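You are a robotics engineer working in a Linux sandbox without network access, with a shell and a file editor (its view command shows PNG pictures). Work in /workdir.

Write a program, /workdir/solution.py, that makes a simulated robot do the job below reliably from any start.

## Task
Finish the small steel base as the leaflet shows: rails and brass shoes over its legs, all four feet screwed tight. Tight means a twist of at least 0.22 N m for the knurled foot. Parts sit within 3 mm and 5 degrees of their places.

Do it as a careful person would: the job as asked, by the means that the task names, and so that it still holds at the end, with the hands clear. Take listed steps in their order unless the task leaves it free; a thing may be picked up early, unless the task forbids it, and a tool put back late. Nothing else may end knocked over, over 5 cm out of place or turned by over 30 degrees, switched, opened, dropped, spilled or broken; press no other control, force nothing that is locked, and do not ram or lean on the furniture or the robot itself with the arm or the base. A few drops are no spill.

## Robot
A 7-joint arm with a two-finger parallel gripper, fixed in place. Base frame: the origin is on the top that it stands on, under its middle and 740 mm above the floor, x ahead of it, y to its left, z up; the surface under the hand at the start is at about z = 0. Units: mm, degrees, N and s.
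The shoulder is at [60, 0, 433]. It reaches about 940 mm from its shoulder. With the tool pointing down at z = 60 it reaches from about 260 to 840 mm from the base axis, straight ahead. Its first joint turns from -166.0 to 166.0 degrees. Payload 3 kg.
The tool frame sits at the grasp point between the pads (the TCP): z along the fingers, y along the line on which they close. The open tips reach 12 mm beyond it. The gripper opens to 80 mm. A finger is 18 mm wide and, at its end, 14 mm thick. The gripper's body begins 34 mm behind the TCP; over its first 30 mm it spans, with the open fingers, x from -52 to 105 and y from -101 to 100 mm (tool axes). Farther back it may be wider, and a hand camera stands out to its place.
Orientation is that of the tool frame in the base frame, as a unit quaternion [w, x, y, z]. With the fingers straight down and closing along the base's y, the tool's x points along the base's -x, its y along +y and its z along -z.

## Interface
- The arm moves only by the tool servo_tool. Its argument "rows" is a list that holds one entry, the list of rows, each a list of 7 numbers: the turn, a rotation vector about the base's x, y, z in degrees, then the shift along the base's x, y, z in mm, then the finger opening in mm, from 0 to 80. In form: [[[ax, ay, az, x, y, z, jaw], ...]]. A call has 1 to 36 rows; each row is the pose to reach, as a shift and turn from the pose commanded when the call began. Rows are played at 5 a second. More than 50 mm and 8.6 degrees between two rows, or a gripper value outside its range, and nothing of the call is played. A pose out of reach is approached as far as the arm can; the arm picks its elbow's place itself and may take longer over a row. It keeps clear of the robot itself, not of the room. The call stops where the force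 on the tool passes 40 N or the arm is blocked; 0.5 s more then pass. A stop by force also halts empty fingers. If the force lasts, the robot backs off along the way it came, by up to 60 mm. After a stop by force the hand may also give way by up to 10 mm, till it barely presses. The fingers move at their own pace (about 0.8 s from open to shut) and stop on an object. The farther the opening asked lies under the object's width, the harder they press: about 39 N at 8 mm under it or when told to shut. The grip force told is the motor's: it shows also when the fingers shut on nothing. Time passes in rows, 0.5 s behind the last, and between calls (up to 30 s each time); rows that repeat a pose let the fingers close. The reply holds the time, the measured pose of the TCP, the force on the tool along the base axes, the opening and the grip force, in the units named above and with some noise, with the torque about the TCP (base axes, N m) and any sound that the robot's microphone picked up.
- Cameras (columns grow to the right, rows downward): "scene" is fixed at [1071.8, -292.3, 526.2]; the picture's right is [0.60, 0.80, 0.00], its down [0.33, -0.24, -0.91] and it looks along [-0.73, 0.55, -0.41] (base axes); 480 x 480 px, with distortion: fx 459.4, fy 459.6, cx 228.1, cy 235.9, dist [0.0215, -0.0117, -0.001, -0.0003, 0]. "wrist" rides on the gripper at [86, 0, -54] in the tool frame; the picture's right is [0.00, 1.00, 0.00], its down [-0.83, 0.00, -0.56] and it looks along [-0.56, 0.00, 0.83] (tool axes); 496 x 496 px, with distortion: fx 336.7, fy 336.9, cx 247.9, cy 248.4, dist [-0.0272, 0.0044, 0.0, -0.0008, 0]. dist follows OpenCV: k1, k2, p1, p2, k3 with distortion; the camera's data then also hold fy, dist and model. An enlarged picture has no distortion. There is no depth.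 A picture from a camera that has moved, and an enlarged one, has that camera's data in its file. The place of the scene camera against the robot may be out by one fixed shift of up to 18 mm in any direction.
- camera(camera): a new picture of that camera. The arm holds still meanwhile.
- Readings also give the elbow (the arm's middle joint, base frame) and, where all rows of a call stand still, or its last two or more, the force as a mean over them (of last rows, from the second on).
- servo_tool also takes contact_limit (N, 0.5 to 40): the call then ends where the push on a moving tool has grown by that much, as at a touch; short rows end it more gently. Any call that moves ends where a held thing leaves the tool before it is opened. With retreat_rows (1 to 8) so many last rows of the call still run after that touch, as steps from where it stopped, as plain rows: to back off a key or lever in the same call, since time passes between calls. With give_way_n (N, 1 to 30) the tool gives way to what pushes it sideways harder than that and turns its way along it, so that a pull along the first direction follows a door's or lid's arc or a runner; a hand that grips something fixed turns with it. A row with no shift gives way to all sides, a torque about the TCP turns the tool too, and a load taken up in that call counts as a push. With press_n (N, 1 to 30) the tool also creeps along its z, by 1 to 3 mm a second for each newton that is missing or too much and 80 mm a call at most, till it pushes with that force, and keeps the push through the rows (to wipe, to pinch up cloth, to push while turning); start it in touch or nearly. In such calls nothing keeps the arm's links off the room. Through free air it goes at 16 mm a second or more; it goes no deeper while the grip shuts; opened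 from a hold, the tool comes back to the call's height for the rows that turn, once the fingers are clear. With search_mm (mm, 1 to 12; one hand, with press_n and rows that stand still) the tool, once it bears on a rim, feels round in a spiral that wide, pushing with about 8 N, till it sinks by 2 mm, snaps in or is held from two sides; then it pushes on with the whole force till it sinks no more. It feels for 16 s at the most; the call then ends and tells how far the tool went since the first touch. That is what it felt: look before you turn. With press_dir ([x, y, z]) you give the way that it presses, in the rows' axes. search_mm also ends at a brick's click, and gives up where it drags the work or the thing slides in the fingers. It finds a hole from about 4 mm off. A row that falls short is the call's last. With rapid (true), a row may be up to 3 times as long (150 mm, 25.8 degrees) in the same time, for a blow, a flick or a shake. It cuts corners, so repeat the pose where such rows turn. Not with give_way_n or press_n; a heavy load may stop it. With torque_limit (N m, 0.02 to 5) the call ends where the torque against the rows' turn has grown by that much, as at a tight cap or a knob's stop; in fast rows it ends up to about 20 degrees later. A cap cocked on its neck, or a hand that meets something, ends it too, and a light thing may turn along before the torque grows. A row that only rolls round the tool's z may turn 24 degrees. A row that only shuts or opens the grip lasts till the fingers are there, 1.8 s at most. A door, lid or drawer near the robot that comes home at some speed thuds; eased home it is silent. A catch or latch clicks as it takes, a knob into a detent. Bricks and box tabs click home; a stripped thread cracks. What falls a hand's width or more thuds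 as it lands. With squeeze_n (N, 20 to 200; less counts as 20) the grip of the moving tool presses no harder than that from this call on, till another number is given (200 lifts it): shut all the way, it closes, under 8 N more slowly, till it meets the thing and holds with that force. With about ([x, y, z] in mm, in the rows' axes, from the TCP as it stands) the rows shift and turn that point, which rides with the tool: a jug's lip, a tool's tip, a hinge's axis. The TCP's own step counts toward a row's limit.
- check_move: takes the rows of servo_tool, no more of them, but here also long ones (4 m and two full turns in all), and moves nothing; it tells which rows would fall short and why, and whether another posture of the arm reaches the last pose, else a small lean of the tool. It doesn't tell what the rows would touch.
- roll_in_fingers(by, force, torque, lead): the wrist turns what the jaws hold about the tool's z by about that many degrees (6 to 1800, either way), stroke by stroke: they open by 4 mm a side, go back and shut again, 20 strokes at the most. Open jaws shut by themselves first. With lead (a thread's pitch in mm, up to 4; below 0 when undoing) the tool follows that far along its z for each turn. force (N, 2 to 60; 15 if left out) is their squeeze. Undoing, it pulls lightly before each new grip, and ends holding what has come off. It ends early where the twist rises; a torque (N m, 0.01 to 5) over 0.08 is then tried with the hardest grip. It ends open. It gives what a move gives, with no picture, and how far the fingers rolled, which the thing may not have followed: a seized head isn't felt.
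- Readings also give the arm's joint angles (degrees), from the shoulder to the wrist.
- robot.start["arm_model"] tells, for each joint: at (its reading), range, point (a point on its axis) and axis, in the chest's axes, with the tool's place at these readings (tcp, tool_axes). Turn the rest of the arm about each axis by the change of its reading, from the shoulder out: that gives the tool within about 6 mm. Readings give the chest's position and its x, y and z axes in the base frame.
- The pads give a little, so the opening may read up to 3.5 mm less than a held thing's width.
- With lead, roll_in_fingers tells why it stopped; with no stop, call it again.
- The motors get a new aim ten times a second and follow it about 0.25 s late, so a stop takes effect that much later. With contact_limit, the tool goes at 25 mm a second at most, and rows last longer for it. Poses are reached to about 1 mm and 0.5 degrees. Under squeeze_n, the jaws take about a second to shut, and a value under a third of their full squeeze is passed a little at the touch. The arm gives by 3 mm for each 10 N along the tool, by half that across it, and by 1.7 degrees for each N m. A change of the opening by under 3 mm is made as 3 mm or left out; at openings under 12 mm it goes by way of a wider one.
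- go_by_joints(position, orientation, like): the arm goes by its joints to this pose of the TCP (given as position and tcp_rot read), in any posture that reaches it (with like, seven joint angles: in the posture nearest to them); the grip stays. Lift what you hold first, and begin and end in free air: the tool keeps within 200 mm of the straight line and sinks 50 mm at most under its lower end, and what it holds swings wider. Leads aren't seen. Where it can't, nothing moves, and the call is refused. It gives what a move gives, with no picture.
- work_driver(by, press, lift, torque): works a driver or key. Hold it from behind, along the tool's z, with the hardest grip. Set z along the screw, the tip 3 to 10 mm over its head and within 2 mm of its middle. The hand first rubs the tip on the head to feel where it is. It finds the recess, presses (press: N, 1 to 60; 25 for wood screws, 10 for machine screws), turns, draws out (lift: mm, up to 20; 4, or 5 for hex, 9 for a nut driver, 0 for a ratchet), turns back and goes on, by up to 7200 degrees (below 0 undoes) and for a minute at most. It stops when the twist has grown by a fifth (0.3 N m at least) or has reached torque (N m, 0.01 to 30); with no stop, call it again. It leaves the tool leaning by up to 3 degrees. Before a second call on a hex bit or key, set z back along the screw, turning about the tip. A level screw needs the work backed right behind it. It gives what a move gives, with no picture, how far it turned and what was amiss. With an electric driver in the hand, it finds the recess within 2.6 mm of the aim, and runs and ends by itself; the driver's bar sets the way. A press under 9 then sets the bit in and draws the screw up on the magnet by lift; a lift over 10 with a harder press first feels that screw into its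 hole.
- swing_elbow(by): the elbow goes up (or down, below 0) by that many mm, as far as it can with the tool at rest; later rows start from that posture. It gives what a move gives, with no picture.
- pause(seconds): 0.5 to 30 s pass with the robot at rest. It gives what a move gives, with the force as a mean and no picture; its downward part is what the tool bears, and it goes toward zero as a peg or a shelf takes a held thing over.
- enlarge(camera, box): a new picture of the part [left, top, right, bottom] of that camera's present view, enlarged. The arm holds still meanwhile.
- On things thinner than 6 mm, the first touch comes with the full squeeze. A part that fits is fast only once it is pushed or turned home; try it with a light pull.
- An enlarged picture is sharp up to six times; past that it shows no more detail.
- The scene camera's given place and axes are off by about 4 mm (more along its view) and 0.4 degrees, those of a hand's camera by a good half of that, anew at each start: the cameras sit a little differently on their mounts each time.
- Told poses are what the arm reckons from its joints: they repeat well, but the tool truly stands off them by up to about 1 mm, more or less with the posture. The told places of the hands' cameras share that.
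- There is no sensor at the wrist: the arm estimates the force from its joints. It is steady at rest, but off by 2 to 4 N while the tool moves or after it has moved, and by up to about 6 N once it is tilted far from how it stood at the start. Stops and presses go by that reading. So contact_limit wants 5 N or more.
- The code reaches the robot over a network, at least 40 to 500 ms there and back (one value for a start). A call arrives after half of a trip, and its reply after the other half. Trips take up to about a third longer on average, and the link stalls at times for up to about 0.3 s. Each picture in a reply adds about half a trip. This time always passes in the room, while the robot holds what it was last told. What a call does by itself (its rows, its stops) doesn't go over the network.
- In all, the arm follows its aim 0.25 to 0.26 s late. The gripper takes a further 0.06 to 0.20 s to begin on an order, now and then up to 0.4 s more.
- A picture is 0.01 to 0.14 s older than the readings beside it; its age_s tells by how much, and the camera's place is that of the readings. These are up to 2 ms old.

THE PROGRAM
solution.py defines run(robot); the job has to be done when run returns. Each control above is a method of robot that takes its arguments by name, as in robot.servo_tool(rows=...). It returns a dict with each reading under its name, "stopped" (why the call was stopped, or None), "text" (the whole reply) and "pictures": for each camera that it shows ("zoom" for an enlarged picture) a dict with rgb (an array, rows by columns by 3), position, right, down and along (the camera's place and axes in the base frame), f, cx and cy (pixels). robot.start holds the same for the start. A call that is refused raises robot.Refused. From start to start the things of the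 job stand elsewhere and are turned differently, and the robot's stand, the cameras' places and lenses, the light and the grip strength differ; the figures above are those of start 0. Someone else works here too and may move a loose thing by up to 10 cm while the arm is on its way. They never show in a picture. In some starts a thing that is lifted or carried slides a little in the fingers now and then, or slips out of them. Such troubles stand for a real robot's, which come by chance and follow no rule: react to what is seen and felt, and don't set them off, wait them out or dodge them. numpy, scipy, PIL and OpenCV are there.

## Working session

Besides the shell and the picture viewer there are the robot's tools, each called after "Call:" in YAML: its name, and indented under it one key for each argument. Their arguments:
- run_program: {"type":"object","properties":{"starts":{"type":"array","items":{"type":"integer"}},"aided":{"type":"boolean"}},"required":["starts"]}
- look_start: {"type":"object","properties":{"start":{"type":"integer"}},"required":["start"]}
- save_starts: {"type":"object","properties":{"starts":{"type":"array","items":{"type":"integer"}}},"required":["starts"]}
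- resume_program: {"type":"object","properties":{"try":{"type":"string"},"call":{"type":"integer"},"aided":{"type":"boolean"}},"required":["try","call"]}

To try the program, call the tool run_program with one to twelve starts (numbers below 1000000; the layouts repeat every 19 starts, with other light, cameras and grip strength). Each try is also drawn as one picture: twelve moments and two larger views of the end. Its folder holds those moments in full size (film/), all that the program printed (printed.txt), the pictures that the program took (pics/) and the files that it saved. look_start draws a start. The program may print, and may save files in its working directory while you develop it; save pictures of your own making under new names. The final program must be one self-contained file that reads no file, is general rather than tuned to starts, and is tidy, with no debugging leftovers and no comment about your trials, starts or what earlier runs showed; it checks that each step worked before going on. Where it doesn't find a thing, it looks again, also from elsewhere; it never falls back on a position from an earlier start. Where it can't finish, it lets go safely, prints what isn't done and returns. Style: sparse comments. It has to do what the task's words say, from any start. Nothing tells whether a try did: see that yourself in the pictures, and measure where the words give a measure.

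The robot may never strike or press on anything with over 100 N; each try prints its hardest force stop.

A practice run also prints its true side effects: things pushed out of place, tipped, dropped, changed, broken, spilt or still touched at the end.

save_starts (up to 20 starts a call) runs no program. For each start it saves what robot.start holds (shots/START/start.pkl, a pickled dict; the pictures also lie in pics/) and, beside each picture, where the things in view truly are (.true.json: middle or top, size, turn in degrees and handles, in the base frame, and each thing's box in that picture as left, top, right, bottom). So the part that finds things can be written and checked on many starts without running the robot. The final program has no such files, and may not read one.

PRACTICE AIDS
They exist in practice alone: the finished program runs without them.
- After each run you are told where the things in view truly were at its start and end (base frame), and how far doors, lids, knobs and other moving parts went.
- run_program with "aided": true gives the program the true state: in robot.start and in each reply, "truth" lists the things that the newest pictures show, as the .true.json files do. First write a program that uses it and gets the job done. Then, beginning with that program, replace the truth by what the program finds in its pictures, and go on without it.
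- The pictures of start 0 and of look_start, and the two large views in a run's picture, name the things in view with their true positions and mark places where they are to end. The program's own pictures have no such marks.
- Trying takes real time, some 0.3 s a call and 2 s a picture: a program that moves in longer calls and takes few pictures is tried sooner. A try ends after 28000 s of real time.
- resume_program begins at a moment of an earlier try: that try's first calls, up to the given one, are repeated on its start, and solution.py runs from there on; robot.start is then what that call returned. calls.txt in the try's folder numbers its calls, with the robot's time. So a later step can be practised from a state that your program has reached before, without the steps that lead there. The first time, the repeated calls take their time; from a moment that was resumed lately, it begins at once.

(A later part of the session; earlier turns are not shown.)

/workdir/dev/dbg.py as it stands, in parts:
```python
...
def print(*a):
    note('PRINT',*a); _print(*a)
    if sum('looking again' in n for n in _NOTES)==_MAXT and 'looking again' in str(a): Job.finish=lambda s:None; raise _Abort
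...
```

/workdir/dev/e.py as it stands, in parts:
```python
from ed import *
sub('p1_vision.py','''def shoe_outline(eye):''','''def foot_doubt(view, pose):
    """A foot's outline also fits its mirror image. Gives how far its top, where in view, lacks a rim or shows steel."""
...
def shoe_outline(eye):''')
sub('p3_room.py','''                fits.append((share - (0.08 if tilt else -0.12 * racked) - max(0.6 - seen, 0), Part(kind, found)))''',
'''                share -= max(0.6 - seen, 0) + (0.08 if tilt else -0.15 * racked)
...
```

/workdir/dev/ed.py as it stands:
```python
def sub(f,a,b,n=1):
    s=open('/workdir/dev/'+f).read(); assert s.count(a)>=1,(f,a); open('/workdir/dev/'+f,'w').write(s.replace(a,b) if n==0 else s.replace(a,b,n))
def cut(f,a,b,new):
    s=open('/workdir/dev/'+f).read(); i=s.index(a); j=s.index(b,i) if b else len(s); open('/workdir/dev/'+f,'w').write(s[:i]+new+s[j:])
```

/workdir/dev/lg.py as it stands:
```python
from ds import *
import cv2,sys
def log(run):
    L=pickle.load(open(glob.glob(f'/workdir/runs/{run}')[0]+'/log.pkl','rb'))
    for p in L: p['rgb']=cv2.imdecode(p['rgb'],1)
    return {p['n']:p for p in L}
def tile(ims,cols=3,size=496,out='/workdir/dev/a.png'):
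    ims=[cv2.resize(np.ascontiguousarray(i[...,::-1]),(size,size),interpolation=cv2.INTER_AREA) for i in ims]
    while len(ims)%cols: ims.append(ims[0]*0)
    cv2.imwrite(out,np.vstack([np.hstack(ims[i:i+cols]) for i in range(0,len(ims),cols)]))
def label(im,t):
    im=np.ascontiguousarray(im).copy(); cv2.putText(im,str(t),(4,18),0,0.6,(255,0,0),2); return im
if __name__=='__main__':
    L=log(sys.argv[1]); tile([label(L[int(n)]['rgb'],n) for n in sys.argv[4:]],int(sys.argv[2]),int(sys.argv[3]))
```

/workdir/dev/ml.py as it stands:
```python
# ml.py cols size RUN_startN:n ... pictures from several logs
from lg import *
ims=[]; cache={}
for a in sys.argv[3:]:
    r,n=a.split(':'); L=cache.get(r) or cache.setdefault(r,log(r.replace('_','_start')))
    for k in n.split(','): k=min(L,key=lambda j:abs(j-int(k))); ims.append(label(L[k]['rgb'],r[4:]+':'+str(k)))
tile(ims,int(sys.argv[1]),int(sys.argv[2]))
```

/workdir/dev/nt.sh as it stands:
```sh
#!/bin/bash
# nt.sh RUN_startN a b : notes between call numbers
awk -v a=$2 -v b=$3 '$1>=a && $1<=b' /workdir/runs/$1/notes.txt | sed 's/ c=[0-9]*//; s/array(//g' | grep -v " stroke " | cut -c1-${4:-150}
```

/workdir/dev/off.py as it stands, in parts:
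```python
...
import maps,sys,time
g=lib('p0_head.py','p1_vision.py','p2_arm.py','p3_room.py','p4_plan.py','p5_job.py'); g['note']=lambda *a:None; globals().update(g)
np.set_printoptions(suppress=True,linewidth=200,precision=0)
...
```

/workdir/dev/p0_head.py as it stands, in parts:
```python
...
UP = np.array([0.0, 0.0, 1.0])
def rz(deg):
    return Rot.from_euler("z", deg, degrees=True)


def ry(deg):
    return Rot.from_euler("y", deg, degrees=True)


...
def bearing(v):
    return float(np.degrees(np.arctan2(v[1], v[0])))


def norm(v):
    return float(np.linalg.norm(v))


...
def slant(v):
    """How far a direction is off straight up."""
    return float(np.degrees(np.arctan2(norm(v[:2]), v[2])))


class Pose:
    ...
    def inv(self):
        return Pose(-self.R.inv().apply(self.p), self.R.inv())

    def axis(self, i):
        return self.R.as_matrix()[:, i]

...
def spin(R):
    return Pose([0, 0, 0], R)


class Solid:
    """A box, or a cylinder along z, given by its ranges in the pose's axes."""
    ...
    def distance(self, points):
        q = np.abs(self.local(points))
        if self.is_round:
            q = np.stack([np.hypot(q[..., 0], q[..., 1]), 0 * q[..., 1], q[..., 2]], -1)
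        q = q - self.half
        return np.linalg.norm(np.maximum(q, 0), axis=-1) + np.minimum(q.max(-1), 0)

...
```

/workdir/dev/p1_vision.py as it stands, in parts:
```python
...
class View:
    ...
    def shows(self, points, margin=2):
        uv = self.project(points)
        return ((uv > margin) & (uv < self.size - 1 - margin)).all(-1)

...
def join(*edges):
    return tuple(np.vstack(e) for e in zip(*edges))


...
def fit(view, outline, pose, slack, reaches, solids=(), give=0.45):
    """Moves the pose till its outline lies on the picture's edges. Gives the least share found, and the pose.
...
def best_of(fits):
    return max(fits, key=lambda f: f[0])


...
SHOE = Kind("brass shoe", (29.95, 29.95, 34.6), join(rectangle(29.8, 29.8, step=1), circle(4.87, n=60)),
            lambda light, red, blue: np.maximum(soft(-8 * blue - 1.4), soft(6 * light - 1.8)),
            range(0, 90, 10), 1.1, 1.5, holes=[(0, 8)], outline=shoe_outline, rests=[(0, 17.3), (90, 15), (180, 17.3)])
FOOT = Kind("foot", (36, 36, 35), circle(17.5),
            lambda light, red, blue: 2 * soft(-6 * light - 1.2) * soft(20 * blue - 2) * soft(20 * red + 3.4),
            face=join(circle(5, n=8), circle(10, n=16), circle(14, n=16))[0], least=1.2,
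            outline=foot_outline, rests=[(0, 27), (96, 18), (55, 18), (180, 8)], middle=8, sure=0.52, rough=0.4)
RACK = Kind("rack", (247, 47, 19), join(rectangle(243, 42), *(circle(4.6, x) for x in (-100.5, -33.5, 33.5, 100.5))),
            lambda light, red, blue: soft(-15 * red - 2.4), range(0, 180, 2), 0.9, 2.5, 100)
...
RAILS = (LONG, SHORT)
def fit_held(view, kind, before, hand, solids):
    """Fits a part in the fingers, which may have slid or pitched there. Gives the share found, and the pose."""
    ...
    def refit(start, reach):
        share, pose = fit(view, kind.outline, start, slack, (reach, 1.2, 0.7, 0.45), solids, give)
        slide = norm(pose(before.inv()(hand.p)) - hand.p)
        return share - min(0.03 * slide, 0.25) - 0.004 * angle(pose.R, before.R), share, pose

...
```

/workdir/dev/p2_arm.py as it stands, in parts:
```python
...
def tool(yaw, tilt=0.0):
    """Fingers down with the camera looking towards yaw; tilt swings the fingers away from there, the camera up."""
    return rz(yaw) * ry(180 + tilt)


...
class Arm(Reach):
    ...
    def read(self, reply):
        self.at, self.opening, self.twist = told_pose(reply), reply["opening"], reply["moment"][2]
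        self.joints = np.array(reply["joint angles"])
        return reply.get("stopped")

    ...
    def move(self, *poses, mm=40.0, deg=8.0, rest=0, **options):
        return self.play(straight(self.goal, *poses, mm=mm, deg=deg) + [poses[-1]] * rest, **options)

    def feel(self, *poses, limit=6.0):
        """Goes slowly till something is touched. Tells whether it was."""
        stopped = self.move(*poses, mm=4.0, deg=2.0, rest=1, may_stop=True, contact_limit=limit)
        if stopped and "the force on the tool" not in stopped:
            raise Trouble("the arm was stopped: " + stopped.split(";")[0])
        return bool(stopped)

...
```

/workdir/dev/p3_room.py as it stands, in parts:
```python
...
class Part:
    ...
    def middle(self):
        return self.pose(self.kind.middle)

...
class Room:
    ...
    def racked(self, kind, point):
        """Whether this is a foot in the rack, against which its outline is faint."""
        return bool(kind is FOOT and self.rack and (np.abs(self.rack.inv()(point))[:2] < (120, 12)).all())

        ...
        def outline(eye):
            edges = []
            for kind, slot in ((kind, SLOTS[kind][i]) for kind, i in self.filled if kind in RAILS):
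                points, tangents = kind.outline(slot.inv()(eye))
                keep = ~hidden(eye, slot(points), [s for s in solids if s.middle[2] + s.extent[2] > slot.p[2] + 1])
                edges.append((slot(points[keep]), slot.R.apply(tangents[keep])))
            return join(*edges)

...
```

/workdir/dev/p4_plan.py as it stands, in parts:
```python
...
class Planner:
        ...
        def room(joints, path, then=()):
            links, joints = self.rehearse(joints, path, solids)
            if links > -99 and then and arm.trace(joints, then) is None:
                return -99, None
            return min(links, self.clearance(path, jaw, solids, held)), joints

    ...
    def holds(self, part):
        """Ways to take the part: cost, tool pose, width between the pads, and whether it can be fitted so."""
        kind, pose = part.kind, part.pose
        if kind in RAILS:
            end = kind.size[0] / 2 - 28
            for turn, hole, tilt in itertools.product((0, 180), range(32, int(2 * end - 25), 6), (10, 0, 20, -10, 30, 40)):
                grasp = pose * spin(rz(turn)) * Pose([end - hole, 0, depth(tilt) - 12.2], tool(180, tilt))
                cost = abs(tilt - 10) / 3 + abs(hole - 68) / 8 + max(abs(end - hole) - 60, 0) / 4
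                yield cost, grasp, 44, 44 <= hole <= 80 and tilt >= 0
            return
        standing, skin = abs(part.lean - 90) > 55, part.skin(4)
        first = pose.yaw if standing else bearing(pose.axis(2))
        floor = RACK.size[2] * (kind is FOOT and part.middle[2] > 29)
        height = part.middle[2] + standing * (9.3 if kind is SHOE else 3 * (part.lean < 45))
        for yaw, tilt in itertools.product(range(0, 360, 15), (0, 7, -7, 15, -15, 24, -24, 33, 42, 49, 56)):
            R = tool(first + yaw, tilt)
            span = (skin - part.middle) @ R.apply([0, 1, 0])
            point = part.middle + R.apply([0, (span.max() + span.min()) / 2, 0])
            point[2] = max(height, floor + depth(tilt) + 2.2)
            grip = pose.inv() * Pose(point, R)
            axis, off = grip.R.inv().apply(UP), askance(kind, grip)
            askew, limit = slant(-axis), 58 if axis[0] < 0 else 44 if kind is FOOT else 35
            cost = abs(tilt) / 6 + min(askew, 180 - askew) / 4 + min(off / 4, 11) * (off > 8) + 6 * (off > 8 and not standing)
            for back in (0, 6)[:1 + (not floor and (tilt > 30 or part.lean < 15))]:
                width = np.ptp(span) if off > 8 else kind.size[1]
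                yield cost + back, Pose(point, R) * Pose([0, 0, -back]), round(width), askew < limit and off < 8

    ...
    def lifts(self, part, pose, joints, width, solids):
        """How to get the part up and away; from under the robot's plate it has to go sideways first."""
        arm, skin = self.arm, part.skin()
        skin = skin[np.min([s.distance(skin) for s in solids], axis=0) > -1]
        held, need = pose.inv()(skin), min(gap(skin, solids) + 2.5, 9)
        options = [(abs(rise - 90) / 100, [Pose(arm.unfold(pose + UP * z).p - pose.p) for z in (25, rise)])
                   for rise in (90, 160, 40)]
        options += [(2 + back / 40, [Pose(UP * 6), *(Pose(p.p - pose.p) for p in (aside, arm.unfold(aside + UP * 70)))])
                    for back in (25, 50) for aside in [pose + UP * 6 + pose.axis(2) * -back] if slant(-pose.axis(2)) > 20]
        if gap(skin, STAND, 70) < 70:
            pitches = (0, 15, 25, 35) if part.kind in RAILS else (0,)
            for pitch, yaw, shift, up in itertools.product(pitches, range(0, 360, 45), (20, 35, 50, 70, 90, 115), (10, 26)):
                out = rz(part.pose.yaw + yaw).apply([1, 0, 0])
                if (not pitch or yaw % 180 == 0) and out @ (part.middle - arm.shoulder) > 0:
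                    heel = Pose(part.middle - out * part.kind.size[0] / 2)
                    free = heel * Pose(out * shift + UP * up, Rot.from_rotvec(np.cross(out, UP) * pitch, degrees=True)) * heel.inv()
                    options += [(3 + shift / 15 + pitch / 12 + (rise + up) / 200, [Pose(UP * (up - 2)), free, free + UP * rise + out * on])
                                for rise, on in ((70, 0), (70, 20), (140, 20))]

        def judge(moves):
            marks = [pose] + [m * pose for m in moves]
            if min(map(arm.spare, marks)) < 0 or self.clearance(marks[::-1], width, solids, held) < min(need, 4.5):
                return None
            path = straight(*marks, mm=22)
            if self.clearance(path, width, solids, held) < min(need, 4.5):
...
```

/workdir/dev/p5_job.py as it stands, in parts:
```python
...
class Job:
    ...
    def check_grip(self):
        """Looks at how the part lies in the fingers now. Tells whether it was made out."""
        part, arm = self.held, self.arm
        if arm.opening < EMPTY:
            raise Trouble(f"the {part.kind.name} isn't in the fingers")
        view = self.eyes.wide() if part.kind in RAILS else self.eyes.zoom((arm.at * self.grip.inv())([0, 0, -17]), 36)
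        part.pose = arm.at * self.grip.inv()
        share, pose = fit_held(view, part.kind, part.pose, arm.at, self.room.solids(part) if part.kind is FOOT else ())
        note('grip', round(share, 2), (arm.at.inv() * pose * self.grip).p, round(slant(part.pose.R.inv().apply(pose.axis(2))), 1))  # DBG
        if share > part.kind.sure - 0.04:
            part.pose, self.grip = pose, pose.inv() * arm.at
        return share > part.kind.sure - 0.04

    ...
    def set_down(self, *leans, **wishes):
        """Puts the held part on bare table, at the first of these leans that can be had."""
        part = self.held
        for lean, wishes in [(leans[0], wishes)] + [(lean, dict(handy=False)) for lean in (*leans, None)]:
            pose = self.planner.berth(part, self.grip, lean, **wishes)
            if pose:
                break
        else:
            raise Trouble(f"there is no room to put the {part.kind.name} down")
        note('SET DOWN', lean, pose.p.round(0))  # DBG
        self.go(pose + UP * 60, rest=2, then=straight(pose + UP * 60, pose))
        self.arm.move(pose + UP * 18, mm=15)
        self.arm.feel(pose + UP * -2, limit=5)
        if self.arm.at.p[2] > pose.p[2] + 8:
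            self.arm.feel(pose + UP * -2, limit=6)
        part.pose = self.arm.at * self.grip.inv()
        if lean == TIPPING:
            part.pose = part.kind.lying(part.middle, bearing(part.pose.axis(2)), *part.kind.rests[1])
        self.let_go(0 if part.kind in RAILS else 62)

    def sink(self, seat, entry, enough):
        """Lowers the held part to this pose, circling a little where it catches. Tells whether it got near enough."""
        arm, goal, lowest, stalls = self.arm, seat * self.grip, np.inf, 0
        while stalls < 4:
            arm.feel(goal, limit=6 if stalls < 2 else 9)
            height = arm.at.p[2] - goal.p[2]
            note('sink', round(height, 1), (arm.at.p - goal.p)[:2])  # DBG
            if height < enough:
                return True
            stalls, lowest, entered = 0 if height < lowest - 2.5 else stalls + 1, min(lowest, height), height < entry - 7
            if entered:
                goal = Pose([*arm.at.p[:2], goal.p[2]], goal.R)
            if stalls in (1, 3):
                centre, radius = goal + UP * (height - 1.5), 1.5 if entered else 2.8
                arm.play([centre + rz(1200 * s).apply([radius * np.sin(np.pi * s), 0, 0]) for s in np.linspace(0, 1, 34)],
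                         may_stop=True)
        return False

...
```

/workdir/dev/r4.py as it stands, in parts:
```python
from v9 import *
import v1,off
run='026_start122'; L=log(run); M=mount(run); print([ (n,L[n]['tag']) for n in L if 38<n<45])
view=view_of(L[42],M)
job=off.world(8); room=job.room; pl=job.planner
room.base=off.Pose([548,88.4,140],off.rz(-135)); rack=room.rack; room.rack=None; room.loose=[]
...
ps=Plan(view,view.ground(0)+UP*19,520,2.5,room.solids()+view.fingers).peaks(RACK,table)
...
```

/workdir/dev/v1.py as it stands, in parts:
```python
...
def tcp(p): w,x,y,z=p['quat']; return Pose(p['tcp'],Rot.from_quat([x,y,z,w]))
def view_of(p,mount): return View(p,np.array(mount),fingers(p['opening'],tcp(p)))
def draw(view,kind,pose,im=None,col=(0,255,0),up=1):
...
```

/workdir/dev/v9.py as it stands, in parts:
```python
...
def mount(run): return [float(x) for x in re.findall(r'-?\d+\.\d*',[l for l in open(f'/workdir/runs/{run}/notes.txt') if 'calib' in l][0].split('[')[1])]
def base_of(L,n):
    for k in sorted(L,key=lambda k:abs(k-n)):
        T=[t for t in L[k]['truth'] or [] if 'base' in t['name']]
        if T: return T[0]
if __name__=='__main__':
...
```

```bash
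cd /workdir/dev; python3 - <<'P'
from ed import *
sub('p3_room.py',"< (120, 12)).all())","< (130, 31)).all())")
sub('p3_room.py','"""Whether this is a foot in the rack, against which its outline is faint."""','"""Whether this is a foot in or on the rack, against which its outline is faint."""')
sub('p4_plan.py',"floor = RACK.size[2] * (kind is FOOT and part.middle[2] > 29)","floor = RACK.size[2] * self.room.racked(kind, part.middle)")
sub('p4_plan.py',"""        arm, skin = self.arm, part.skin()
        skin = skin[np.min([s.distance(skin) for s in solids], axis=0) > -1]
""","""        arm, skin, racked = self.arm, part.skin(), self.room.racked(part.kind, part.middle)
        skin = skin[(np.min([s.distance(skin) for s in solids], axis=0) > -1) & (skin[:, 2] > (22 if racked else -9))]
""")
sub('p4_plan.py',"""for aside in [pose + UP * 6 + pose.axis(2) * -back] if slant(-pose.axis(2)) > 20]""","""for aside in [pose + UP * (20 if racked else 6) + pose.axis(2) * -back]
                    if slant(-pose.axis(2)) > 20]""")
sub('p4_plan.py',"""options += [(2 + back / 40, [Pose(UP * 6), *(""","""options += [(2 + back / 40, [Pose(UP * free), *(""")
sub('p4_plan.py',"""pose + UP * (20 if racked else 6) + pose.axis(2) * -back]
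                    if slant""","""pose + UP * free + pose.axis(2) * -back] if slant""")
sub('p4_plan.py',"""        options = [(abs(rise - 90) / 100,""","""        free = 20 if racked else 6
        options = [(abs(rise - 90) / 100,""")
sub('p4_plan.py',"""                    free = heel * Pose(out""","""                    clear = heel * Pose(out""")
sub('p4_plan.py',"[Pose(UP * (up - 2)), free, free + UP * rise + out * on]","[Pose(UP * (up - 2)), clear, clear + UP * rise + out * on]")
P
python3 r4.py; ./nt.sh 026_start118 712 740 170; ./nt.sh 026_start119 325 345 170;  ./nt.sh 026_start123 465 485 170
```

```text
[(39, 'zoom'), (40, 'zoom'), (42, 'wide'), (43, 'zoom'), (44, 'zoom')]
[(array([277.,  55.,  19.]), 46.0)] [280.  55.  19.] -135.0
0 27 0 [18. 26.  8.] (21, array([-0., -0., -1.]))
0 27 120 [18. 26.  8.] (22, array([-0., -0., -1.]))
0 27 240 [18. 26.  8.] (23, array([-0.,  0., -1.]))
713 t=1252 spot shoe's bore 0.95 [-0.3  2.1  0. ] None
715 t=1254 spot shoe's bore 0.98 [-0.1 -0.2  0. ] None
715 t=1254 SLOT 3 120 [[-0.3,  2. , -0.2])]
715 t=1254 PICK foot [574. 244.  27.] 2 grip [ 0.  0. -5.] tilt 0 jaw 50 lifts 2
720 t=1261 locate foot 0.99 [-0.4 -0.2 -0.6]
722 t=1268 shut 33.9
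724 t=1271 grip 0.97 [-0.58 -0.38 -0.29] 1.1
726 t=1277 spot shoe's bore 0.98 [-0.4  0.2  0. ] None
726 t=1277 mark foot [-0.4  0.2  0. ]
727 t=1277 grip 0.97 [-0.55  0.1   0.39] 0.8
728 t=1280 over [ 0.09  0.22 19.67] -0.0
729 t=1282 STOPPED stopped in row 7: the force on the tool passed its limit at 50 N (the readings are from after the stop); the commanded pose is now the measured one
729 t=1282 sink 0.5 [-0.07 -0.66]
730 t=1282 grip 0.95 [ 0.75 -0.12 -0.35] 0.3
730 t=1282 entered 6.0 0.2
736 t=1291 spot foot's head 0.81 [-1.   0.3 -2. ] 1.0
738 t=1293 spot foot's head 0.97 [-0.2 -1.3  5.2] 1.0
738 t=1293 foot 3 [-0.96 -0.21  5.15]
328 t=680 locate foot 0.99 [-0.4  1.4 -0.9]
330 t=689 shut 34.3
332 t=691 grip 0.97 [ 0.41  0.24 -0.21] 1.3
334 t=698 spot shoe's bore 0.98 [0.1 0.  0. ] None
334 t=698 mark foot [0.1 0.  0. ]
335 t=698 grip 0.97 [ 0.15  0.07 -0.1 ] 0.2
336 t=702 over [ 0.28 -0.11 19.52] 0.03
337 t=703 sink 7.4 [-0.    0.07]
338 t=704 STOPPED stopped in row 3: the force on the tool passed its limit at 50 N (the readings are from after the stop); the commanded pose is now the measured one
338 t=704 sink 1.7 [-0.6  -0.13]
339 t=704 grip 0.95 [-0.16 -0.07  0.07] 0.3
339 t=704 entered 6.5 0.3
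343 t=712 spot foot's head 0.97 [-0.8 -0.4  3.6] 1.0
345 t=714 spot foot's head 0.99 [-0.5  0.2  0.4] 1.0
345 t=714 foot 3 [-0.95 -0.25  6.7 ]
469 t=908 locate foot 0.99 [-0.1  0.9  0.4]
471 t=917 shut 34.0
473 t=920 grip 0.97 [ 0.48 -0.93 -0.22] 1.3
475 t=927 spot shoe's bore 0.98 [ 0.1 -0.2  0. ] None
475 t=927 mark foot [ 0.1 -0.2  0. ]
476 t=927 grip 0.97 [ 0.03 -0.12 -0.03] 0.4
477 t=930 over [-0.27 -0.04 19.97] -0.01
478 t=932 STOPPED stopped in row 7: the force on the tool passed its limit at 40 N (the readings are from after the stop); the commanded pose is now the measured one
478 t=932 sink 0.9 [-0.2  -1.03]
479 t=932 grip 0.95 [-0.04 -0.    0.04] 0.3
479 t=932 entered 5.7 0.3
483 t=939 spot foot's head 0.98 [-0.3 -0.8  2.2] 1.0
485 t=941 spot foot's head 0.99 [ 0.5 -0.2  0.6] 1.0
485 t=941 foot 2 [-0.03 -0.78  5.49]
```

```bash
cd /workdir/dev; ./nt.sh 026_start113 120 135 170; echo; ./nt.sh 026_start113 425 575 150 | grep -vE "spot|identify foot"; echo; ./nt.sh 026_start115 755 790 170; echo; ./nt.sh 026_start116 110 160 170
```

```text
120 t=238 spot ring 0.99 [0.3 0.3 0. ] None
124 t=245 spot ring 0.99 [-0.   0.2  0. ] None
124 t=245 SLOT 1 0 [[-0.1, -0.5,  0.8]), [-0.1, -0.3,  0.8])]
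124 t=245 PICK long walnut rail [628. 418.   8.] 0 grip [57.  0.  1.] tilt 10 jaw 58 lifts 2
129 t=254 locate long walnut rail 0.82 [-0.9 -0.4 -0.3]
132 t=262 PRINT the fingers met something on the way to the long walnut rail; looking again

425 t=870 grip 0.87 [ 0.92  0.59 -0.81] 0.8
425 t=870 SET DOWN 90 [561. 476.  17.]
435 t=896 locate brass shoe 0.76 [-0.5  0.9 -0.2]
441 t=905 SLOT 0 270 [[-0. ,  1. , -0.3])]
441 t=905 PICK brass shoe [560. 477.  15.] 90 grip [ -2.  -0. -17.] tilt 33 jaw 44 lifts 2
446 t=915 locate brass shoe 0.87 [ 0.8 -0.7 -1.1]
448 t=924 shut 30.0
450 t=926 grip 0.98 [ 0.37  0.72 -0.57] 0.7
453 t=938 mark brass shoe None
457 t=943 SLOT 0 270 [[ 0.8, -0.5,  1. ])]
459 t=946 mark brass shoe None
460 t=946 grip 0.96 [ 0.02  0.09 -0.13] 0.7
461 t=949 over [ 0.03  0.13 37.33] 0.1
462 t=951 sink 29.7 [-0.43 -0.25]
463 t=952 sink 29.6 [-0.53 -0.35]
465 t=963 sink -0.1 [-0.33 -0.55]
466 t=963 grip 0.97 [-2.92  0.05 -7.58] 19.8
466 t=963 entered 6.3 19.8
468 t=969 grip 0.98 [2.7  0.   2.08] 0.4
468 t=969 PRINT the brass shoe can't be fitted as it lies in the fingers; looking again
470 t=974 SET DOWN 90 [ 568. -141.   14.]
481 t=1001 fit_rails 0.82 [549.12 161.56 140.  ] -134.6
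484 t=1005 locate brass shoe 0.78 [-7.4 -0.2 -0.2]
490 t=1014 SLOT 0 270 [[-0.1, -0.9, -0.1])]
490 t=1014 PICK brass shoe [ 563. -139.   22.] 90 grip [  0.  -0. -17.] tilt 33 jaw 44 lifts 2
495 t=1022 locate brass shoe 0.41 [ 1.8 -8.3  0.4]
496 t=1022 identify brass shoe [0.39 0.83 0.83 0.42 0.26] [ 566. -145.   15.] 90
500 t=1031 identify brass shoe [0.49 0.67 0.83 0.32 0.47] [ 565. -144.   15.] 90
500 t=1031 PICK brass shoe [ 565. -144.   15.] 90 grip [ -3.  -0. -17.] tilt 33 jaw 44 lifts 2
505 t=1041 locate brass shoe 0.84 [ 0.2 -0.4 -0.6]
507 t=1050 shut 30.0
509 t=1052 grip 0.98 [ 1.18  0.86 -0.12] 0.8
511 t=1060 mark brass shoe None
515 t=1066 SLOT 0 270 [[ 0.4, -0.4,  0.7])]
517 t=1068 mark brass shoe None
518 t=1068 grip 0.85 [ 0.7  -0.01 -0.4 ] 1.3
519 t=1072 over [ 0.46  0.16 37.4 ] 0.08
520 t=1074 sink 28.9 [-0.58 -0.49]
521 t=1077 sink 0.7 [-0.08 -0.69]
522 t=1077 grip 0.98 [-2.36  0.01 -5.76] 17.1
522 t=1077 entered 6.3 17.3
524 t=1082 grip 0.98 [1.13 0.07 0.85] 0.8
524 t=1082 PRINT the brass shoe can't be fitted as it lies in the fingers; looking again
526 t=1088 SET DOWN 90 [ 568. -140.   15.]
536 t=1114 fit_rails 0.83 [549.37 161.55 140.  ] -134.5
539 t=1117 locate brass shoe 0.84 [-6.9  0.3 -0.3]
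546 t=1127 SLOT 0 270 [[-0.1, -0.7, -0.3])]
546 t=1127 PICK brass shoe [ 564. -137.   22.] 91 grip [  0.  -0. -17.] tilt 33 jaw 44 lifts 2
551 t=1135 locate brass shoe 0.42 [ 1.3 -7.9  0.4]
552 t=1135 identify brass shoe [0.36 0.83 0.81 0.46 0.35] [ 566. -143.   15.] 90
554 t=1139 identify brass shoe [0.58 0.76 0.66 0.49 0.54] [ 566. -144.   15.] 90
554 t=1139 PICK brass shoe [ 566. -144.   15.] 90 grip [ -3.   0. -17.] tilt 33 jaw 44 lifts 2
557 t=1143 locate brass shoe 0.88 [-0.1  0.3 -0.4]
559 t=1152 shut 30.0
561 t=1154 grip 0.98 [0.76 0.3  0.08] 0.8
563 t=1163 mark brass shoe None
567 t=1168 SLOT 0 270 [[ 0. , -0.2,  0.1])]
569 t=1171 mark brass shoe None
570 t=1171 grip 0.85 [ 0.69 -0.01 -0.4 ] 1.4
571 t=1174 over [-0.39  0.23 37.42] -0.23
572 t=1176 sink 29.9 [-0.49 -0.83]
573 t=1179 sink 7.9 [-0.09 -1.13]
574 t=1180 sink 3.1 [0.1 0. ]
575 t=1180 grip 0.77 [ 0.4   0.01 -0.18] 1.7
575 t=1180 entered 3.2 2.1

757 t=1379 spot foot's head 0.97 [-0.  -0.5 -2. ] 1.0
759 t=1381 spot foot's head 0.97 [-0.5 -0.1  0.1] 1.0
759 t=1381 foot 0 [-0.03 -0.38  0.35]
761 t=1386 spot shoe's bore 0.57 [-1.2 -0.6  0. ] None
763 t=1388 spot shoe's bore 0.98 [0.7 0.2 0. ] None
763 t=1388 SLOT 3 120 [[-1.1, -0.7,  1. ])]
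763 t=1388 PICK foot [255. -42.  31.] 1 grip [-0. -0. -5.] tilt 7 jaw 50 lifts 2
768 t=1395 locate foot 0.82 [-0.3 -0.3 -1.5]
771 t=1406 PRINT the fingers met something on the way to the foot; looking again
778 t=1417 fit_rails 0.85 [545.99  16.18 140.  ] -135.0
784 t=1430 spot shoe's bore 0.98 [-0.1 -0.7  0. ] None
786 t=1432 spot shoe's bore 0.98 [-0.1 -0.8  0. ] None
786 t=1432 SLOT 3 180 [[-0.1, -0.7, -1.5])]
786 t=1432 PICK foot [255. -43.  30.] 1 grip [-0. -0. -3.] tilt 15 jaw 50 lifts 2

111 t=239 spot ring 0.87 [0.2 0.7 0. ] None
111 t=239 SLOT 0 180 [[ 0.4, -0.6, -0.1]), [ 0.6,  0.1, -0.1])]
113 t=244 spot ring 0.99 [0.4 0.2 0. ] None
113 t=244 mark long walnut rail [0.4 0.2 0. ]
114 t=244 grip 0.8 [0.74 0.27 3.73] 3.8
115 t=249 over [ 0.58 -0.13 65.14] 0.0
116 t=254 sink 15.5 [0.32 0.7 ]
117 t=255 sink 15.0 [ 0.  -0.4]
119 t=264 sink 14.7 [-0.4  0. ]
120 t=265 sink 14.7 [0. 0.]
122 t=275 sink 2.5 [-0.1  0.2]
125 t=280 height long walnut rail 0 0.64 0.9 [7.05 0.89 4.34]
125 t=280 PRINT the long walnut rail wasn't seen in its place; looking again
132 t=294 spot ring 0.99 [-0.7 -3.2  0. ] None
133 t=294 spot ring 0.96 [-0.4 -3.4  0. ] None
134 t=294 spot ring 0.99 [-0.4 -3.2  0. ] None
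135 t=294 spot ring 0.99 [-0.6 -3.1  0. ] None
138 t=299 identify long walnut rail [0.48] [ 92. 325.  32.] 0
139 t=299 identify long walnut rail [0.85] [301. 295.  96.] 2
143 t=321 spot ring 0.94 [-0.2  0.3  0. ] None
145 t=323 spot ring 0.9 [ 0.2 -0.4  0. ] None
149 t=330 spot ring 0.99 [-0.1 -0.3  0. ] None
149 t=330 SLOT 0 0 [[-0.2,  0. ,  0.4]), [-0.3, -0.2,  0.4])]
149 t=330 PICK long walnut rail [301. 295.  96.] 2 grip [-57.   0.   1.] tilt 9 jaw 58 lifts 2
152 t=334 locate long walnut rail 0.99 [-1.2 -0.2  1. ]
154 t=343 shut 43.8
156 t=346 grip 0.96 [-0.69 -0.45  0.77] 1.4
158 t=348 spot ring 0.99 [-0.  -0.1  0. ] None
158 t=348 mark long walnut rail [-0.  -0.1  0. ]
159 t=348 grip 0.86 [ 0.19  0.04 -0.04] 0.2
160 t=352 over [ 0.55  0.27 64.99] 0.06
```

```bash
cd /workdir/dev; python3 ml.py 3 420 026_113:460,466,468,518,522,575; grep -E "^(769|770|771) " ../runs/026_start115/spy.txt | cut -c1-420; grep -E "^(46[1-5]) " ../runs/026_start113/spy.txt | cut -c1-420
```

```text
769 servo_tool {'contact_limit': 7} rows=36 | t: 1402.7 ; position: [272.1, -43.6, 51.5] ; tcp_rot: [-0.055, -0.497, 0.865, -0.029] ; wrist_force: [-0.8, 0.5, 0.5] ; moment: [0.2, -0.12, 0.03] ; opening: 50.2 ; finger_force: 0.0 ; joint angles: [-25.8, 32.4, 2.2, 155.1, -128.2, 10.5, 45.0] ; stopped in row 31: the force on the tool changed by as much as was asked; the commanded pose now lies on the row's line, as far
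770 servo_tool {'contact_limit': 6} rows=11 | t: 1404.1 ; position: [271.6, -43.9, 51.4] ; tcp_rot: [-0.055, -0.497, 0.865, -0.029] ; wrist_force: [-0.6, 0.3, 1.7] ; moment: [0.14, -0.14, 0.02] ; opening: 50.2 ; finger_force: 0.1 ; joint angles: [-26.0, 32.5, 2.3, 155.2, -128.3, 10.5, 45.0] ; stopped in row 4: the force on the tool changed by as much as was asked; the commanded pose now lies on the row's line, as far
771 servo_tool {} rows=8 | t: 1406.4 ; position: [323.9, -51.8, 95.7] ; tcp_rot: [-0.055, -0.498, 0.865, -0.03] ; wrist_force: [-1.0, 0.1, -0.5] ; moment: [0.07, -0.22, -0.03] ; opening: 50.2 ; finger_force: 0.1 ; joint angles: [-7.7, 22.1, -15.1, 159.8, -88.6, 1.4, 6.9]
461 servo_tool {} rows=10 | t: 949.3 ; position: [519.5, 14.1, 163.8] ; tcp_rot: [-0.183, 0.814, -0.335, -0.439] ; wrist_force: [1.9, -2.0, -0.4] ; mean force: [1.73, -1.8, -0.4] ; moment: [-0.08, 0.06, 0.05] ; opening: 30.0 ; finger_force: 44.8 ; joint angles: [-45.9, 47.5, 38.0, 110.0, 5.2, 78.0, -144.3]
462 servo_tool {'contact_limit': 6} rows=16 | t: 951.2 ; position: [519.1, 13.9, 156.7] ; tcp_rot: [-0.182, 0.814, -0.335, -0.439] ; wrist_force: [2.3, -2.3, 1.1] ; moment: [-0.32, 0.07, 0.15] ; opening: 30.0 ; finger_force: 43.6 ; joint angles: [-45.6, 48.3, 37.6, 109.7, 4.8, 77.4, -144.3] ; stopped in row 6: the force on the tool changed by as much as was asked; the commanded pose now lies on the row's line, as far
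463 servo_tool {'contact_limit': 6} rows=13 | t: 952.5 ; position: [519.0, 13.8, 156.6] ; tcp_rot: [-0.182, 0.814, -0.334, -0.439] ; wrist_force: [2.4, -2.0, -0.2] ; moment: [-0.24, 0.19, 0.23] ; opening: 30.0 ; finger_force: 43.8 ; joint angles: [-45.7, 48.3, 37.6, 109.7, 4.8, 77.4, -144.4] ; stopped in row 3: the force on the tool changed by as much as was asked; the commanded pose now lies on the row's line, as fa
464 servo_tool {} rows=34 | t: 959.9 ; position: [519.7, 13.4, 155.3] ; tcp_rot: [-0.181, 0.813, -0.336, -0.441] ; wrist_force: [1.3, -4.0, -2.6] ; moment: [-0.05, 0.31, 0.28] ; opening: 30.0 ; finger_force: 44.1 ; joint angles: [-45.4, 48.6, 37.5, 109.3, 4.6, 77.6, -144.1]
465 servo_tool {'contact_limit': 6} rows=13 | t: 963.2 ; position: [519.2, 13.6, 126.9] ; tcp_rot: [-0.182, 0.813, -0.335, -0.44] ; wrist_force: [1.8, -2.7, 0.5] ; moment: [-0.24, 0.09, -0.04] ; opening: 30.0 ; finger_force: 43.7 ; joint angles: [-44.2, 52.1, 35.9, 107.9, 3.3, 75.6, -144.7] ; stopped in row 13: the force on the tool changed by as much as was asked; the commanded pose now lies on the row's line, as fa
```

View /workdir/dev/a.png

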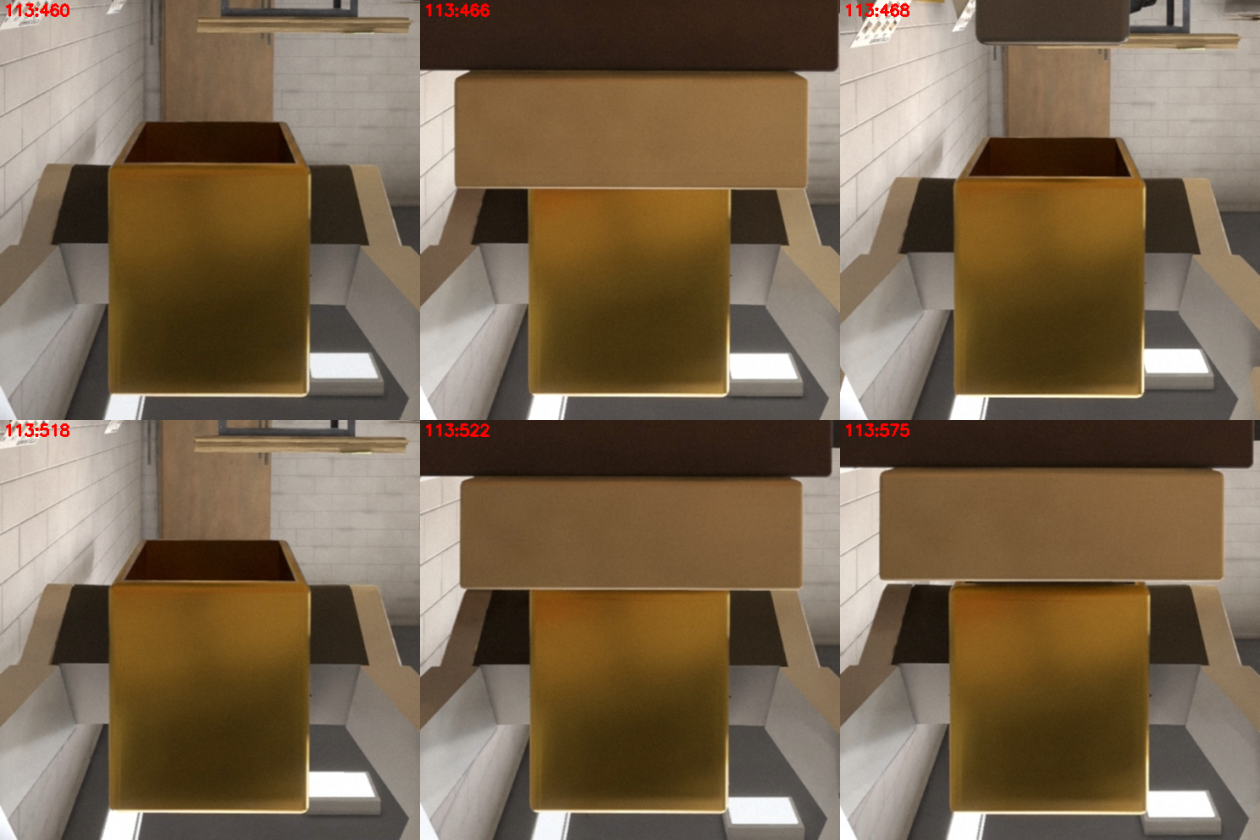

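```bash
cd /workdir/dev; cat > r5.py <<'P'
from v9 import *
run='026_start113'; L=log(run); M=mount(run); ims=[]
T=tcp(L[460]); seat=Pose([519,15,142.6],rz(45.4))
grip=Pose([0,0,-17],tool(0,57))
for yaw in (0,):
  for n in (460,466,468):
    view=view_of(L[n],M); T=tcp(L[n]); 
    R=Rot.align_vectors([UP],[ (T*grip.inv()).axis(2)])[0]
    best=[]
    for g0 in (Pose([0,0,-17],tool(0,57)),Pose([0,0,-17],tool(0,-57))):
      before=T*g0.inv()
      if slant(before.axis(2))>20: continue
      for pitch in (-25,-20,-15,-10,-5,0,5,10,15,20,25):
        pose=T*spin(ry(pitch))*T.inv()*before
        s,p=best_of(fit(view,SHOE.outline,pose+view.axes[:,1]*k+view.axes[:,2]*d,(3,1.5,3,1.5,3,1),(2,1.2,.7,.45)) for k in range(-6,7,2) for d in (-4,0,4))
        best.append((pitch,round(s,2),round(slant(p.axis(2)),1),p))
    print(n,[b[:3] for b in best])
    ims.append(draw(view,SHOE,best[5][3])); ims.append(draw(view,SHOE,max(best[:3]+best[-3:],key=lambda b:b[1])[3]))
tile(ims,3,400)
P
python3 r5.py
```

```text
460 [(-25, np.float64(0.98), 22.4), (-20, np.float64(0.98), 18.0), (-15, np.float64(0.89), 16.3), (-10, np.float64(0.86), 2.5), (-5, np.float64(0.86), 2.4), (0, np.float64(0.96), 0.5), (5, np.float64(0.95), 0.9), (10, np.float64(0.74), 6.2), (15, np.float64(0.63), 14.1), (20, np.float64(0.52), 19.2), (25, np.float64(0.47), 26.8)]
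466 [(-25, np.float64(0.76), 23.6), (-20, np.float64(0.85), 18.9), (-15, np.float64(0.56), 16.3), (-10, np.float64(0.55), 8.7), (-5, np.float64(0.52), 3.3), (0, np.float64(0.54), 6.0), (5, np.float64(0.57), 6.3), (10, np.float64(0.57), 7.7), (15, np.float64(0.54), 11.2), (20, np.float64(0.46), 21.7), (25, np.float64(0.31), 22.0)]
468 [(-25, np.float64(0.93), 22.6), (-20, np.float64(0.98), 19.8), (-15, np.float64(0.87), 16.8), (-10, np.float64(0.82), 3.1), (-5, np.float64(0.87), 2.8), (0, np.float64(0.93), 0.6), (5, np.float64(0.96), 1.1), (10, np.float64(0.65), 2.9), (15, np.float64(0.62), 13.3), (20, np.float64(0.5), 18.9), (25, np.float64(0.47), 26.5)]
```

View /workdir/dev/a.png

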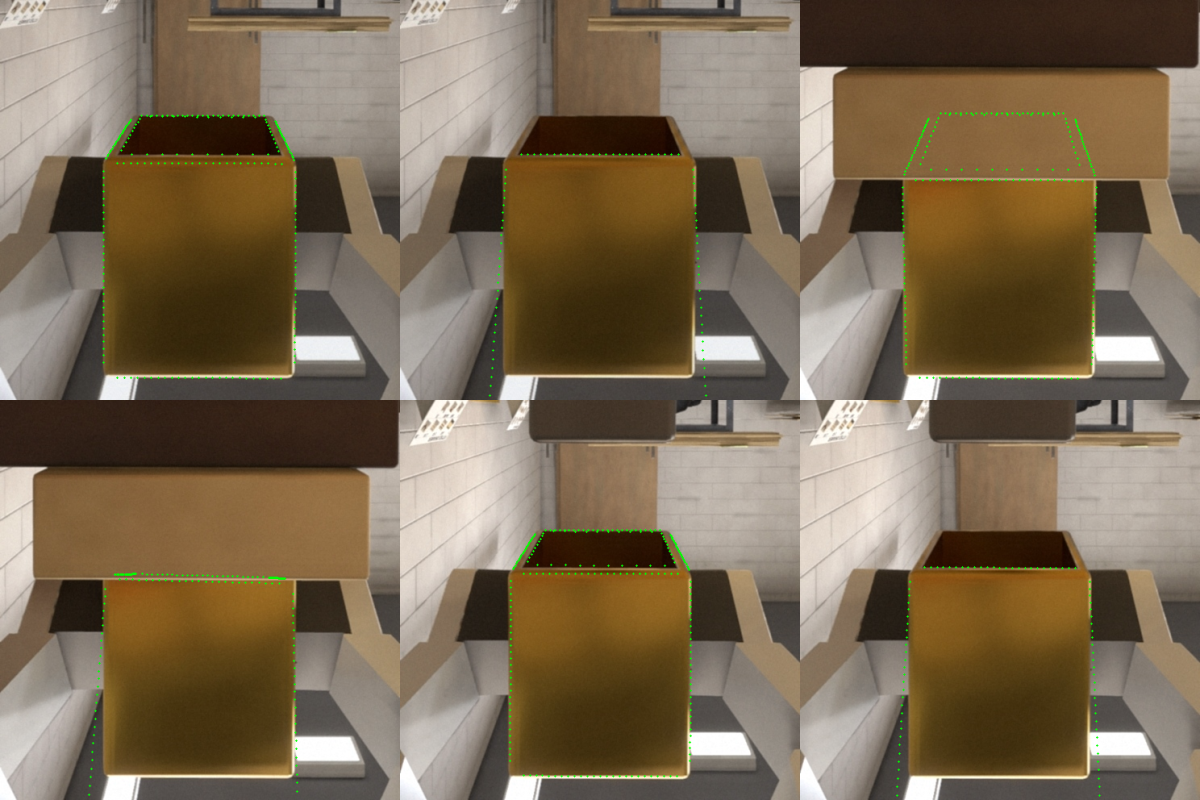

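```bash
cd /workdir/dev; python3 - <<'P'
from ed import *
sub('p1_vision.py',"""        slide = norm(pose(before.inv()(hand.p)) - hand.p)
""","""        if kind not in RAILS:
            share *= view.shows(pose(kind.outline(pose.inv()(view.eye))[0])).mean() ** 2
        slide = norm(pose(before.inv()(hand.p)) - hand.p)
""")
sub('p5_job.py',"self.room.solids(part) if part.kind is FOOT else ())","() if part.kind in RAILS else self.room.solids(part))")
sub('p2_arm.py',"def feel(self, *poses, limit=6.0):","def feel(self, *poses, limit=6.0, mm=4.0):")
sub('p2_arm.py',"self.move(*poses, mm=4.0, deg=2.0, rest=1, may_stop=True","self.move(*poses, mm=mm, deg=2.0, rest=1, may_stop=True")
sub('p5_job.py',"arm.feel(goal, limit=6 if stalls < 2 else 9)","arm.feel(goal, limit=6 if stalls < 2 else 9, mm=1.5 if self.held.kind is FOOT else 4.0)")
sub('p5_job.py',"""        self.arm.feel(pose + UP * -2, limit=5)
        if self.arm.at.p[2] > pose.p[2] + 8:
            self.arm.feel(pose + UP * -2, limit=6)
        part.pose = self.arm.at * self.grip.inv()
""","""        for limit in (5, 6, 8):
            if self.arm.at.p[2] > pose.p[2] + 3:
                self.arm.feel(pose + UP * -2, limit=limit)
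        part.pose = pose * self.grip.inv()
""")
P
cat > r6.py <<'P'
from v9 import *
import glob,os
for d in sorted(glob.glob('/workdir/runs/026_start*')):
    run=os.path.basename(d); L=log(run); M=mount(run); N=open(d+'/notes.txt').read().split('\n'); kind=None; out=[]
    for i,l in enumerate(N):
        if ' PICK ' in l: kind=l.split('PICK ')[1][:5]; gz=float(re.findall(r'grip \[.*?(-?\d+)\.\]',l)[0]); tilt=int(l.split('tilt ')[1].split()[0]); lean=int(l.split('] ')[1].split()[0])
        if ' entered ' in l and kind=='brass':
            n=int(l.split()[0]); view=view_of(L[n],M); T=tcp(L[n]); y=T.axis(1)
            before=Pose(T.p-UP*gz,rz(bearing(y)))
            if lean>45: before=before+T.axis(2)*0
            solids=[Solid(12,12,(-140,-2.6),before),Solid(28,28,(-62.6,-34.6),before)]
            r=[fit_held(view,SHOE,before,T,s) for s in ((),solids)]
            out.append(f"{n}:t{tilt} "+'/'.join(f"{s:.2f},{p.p[2]-142.6:.1f},{slant(p.axis(2)):.0f}" for s,p in r))
    print(run[-3:],'  '.join(out),flush=True)
P
python3 r6.py
```

```text
112 234:t0 0.99,0.2,0/0.99,0.2,0  258:t0 0.99,0.5,0/0.99,0.5,0  280:t0 0.99,0.0,0/0.99,0.0,0  303:t0 0.99,0.3,0/0.99,0.3,0
113 284:t0 0.98,1.1,0/0.98,1.0,0  368:t33 0.92,1.0,0/0.92,0.9,0  413:t0 0.99,0.6,0/0.99,0.6,0  466:t33 0.57,1.1,6/0.98,0.6,1  522:t33 0.63,1.6,7/0.94,1.9,1  575:t33 0.77,3.1,3/0.94,3.2,1
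114 239:t0 0.99,1.5,0/0.99,1.5,0  262:t0 0.99,1.1,1/0.99,0.8,2  286:t0 0.99,0.5,0/0.99,0.5,0  309:t7 0.99,0.7,0/0.99,0.7,0
115 327:t0 0.99,-0.5,0/0.99,-0.4,0  350:t0 0.99,-0.4,2/0.99,-0.4,1  372:t0 0.99,0.1,0/0.99,0.1,0  395:t7 0.99,-0.4,0/0.99,-0.4,0
116 300:t0 0.98,0.7,0/0.99,0.6,0  322:t7 0.99,0.5,0/0.99,0.5,0  354:t15 0.99,1.0,0/0.99,1.2,0  376:t0 0.99,0.2,0/0.99,0.1,0
117 202:t0 0.99,1.2,0/0.99,1.2,0  226:t0 0.99,1.0,1/0.99,1.0,1  249:t0 0.99,0.5,1/0.99,0.4,1  276:t7 0.99,1.0,0/0.99,1.0,0
118 277:t0 0.99,0.8,0/0.99,0.9,0  300:t0 0.99,1.5,1/0.98,1.5,1  325:t0 0.99,2.2,0/0.99,2.2,0  347:t0 0.99,1.4,1/0.99,1.3,1
119 240:t0 0.99,-0.7,0/0.99,-0.7,0  264:t0 0.99,-0.5,0/0.99,-0.5,0  293:t33 0.97,-1.5,0/0.97,-1.6,0  316:t0 0.99,-0.4,0/0.99,-0.4,0
120 271:t0 0.99,0.9,0/0.99,0.9,0  293:t0 0.99,0.8,1/0.99,0.8,1  316:t0 0.99,0.6,0/0.99,0.6,0  339:t7 0.99,1.2,1/0.99,1.2,1
121 299:t0 0.99,0.0,1/0.99,0.0,1  322:t0 0.99,-1.7,0/0.99,-1.8,0  345:t0 0.99,-0.2,0/0.99,-0.2,0  373:t15 0.99,-0.2,1/0.99,-0.5,0
122 266:t0 0.99,-0.0,0/0.99,0.1,0  288:t0 0.99,0.2,0/0.99,0.2,0  308:t0 0.99,0.5,0/0.99,0.5,0  337:t15 0.99,0.3,0/0.99,0.4,0
123 264:t0 0.99,1.7,0/0.99,1.7,0  286:t0 0.99,2.3,1/0.99,2.3,1  311:t0 0.99,1.1,0/0.99,1.1,0  334:t0 0.99,1.8,0/0.99,1.8,0
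```

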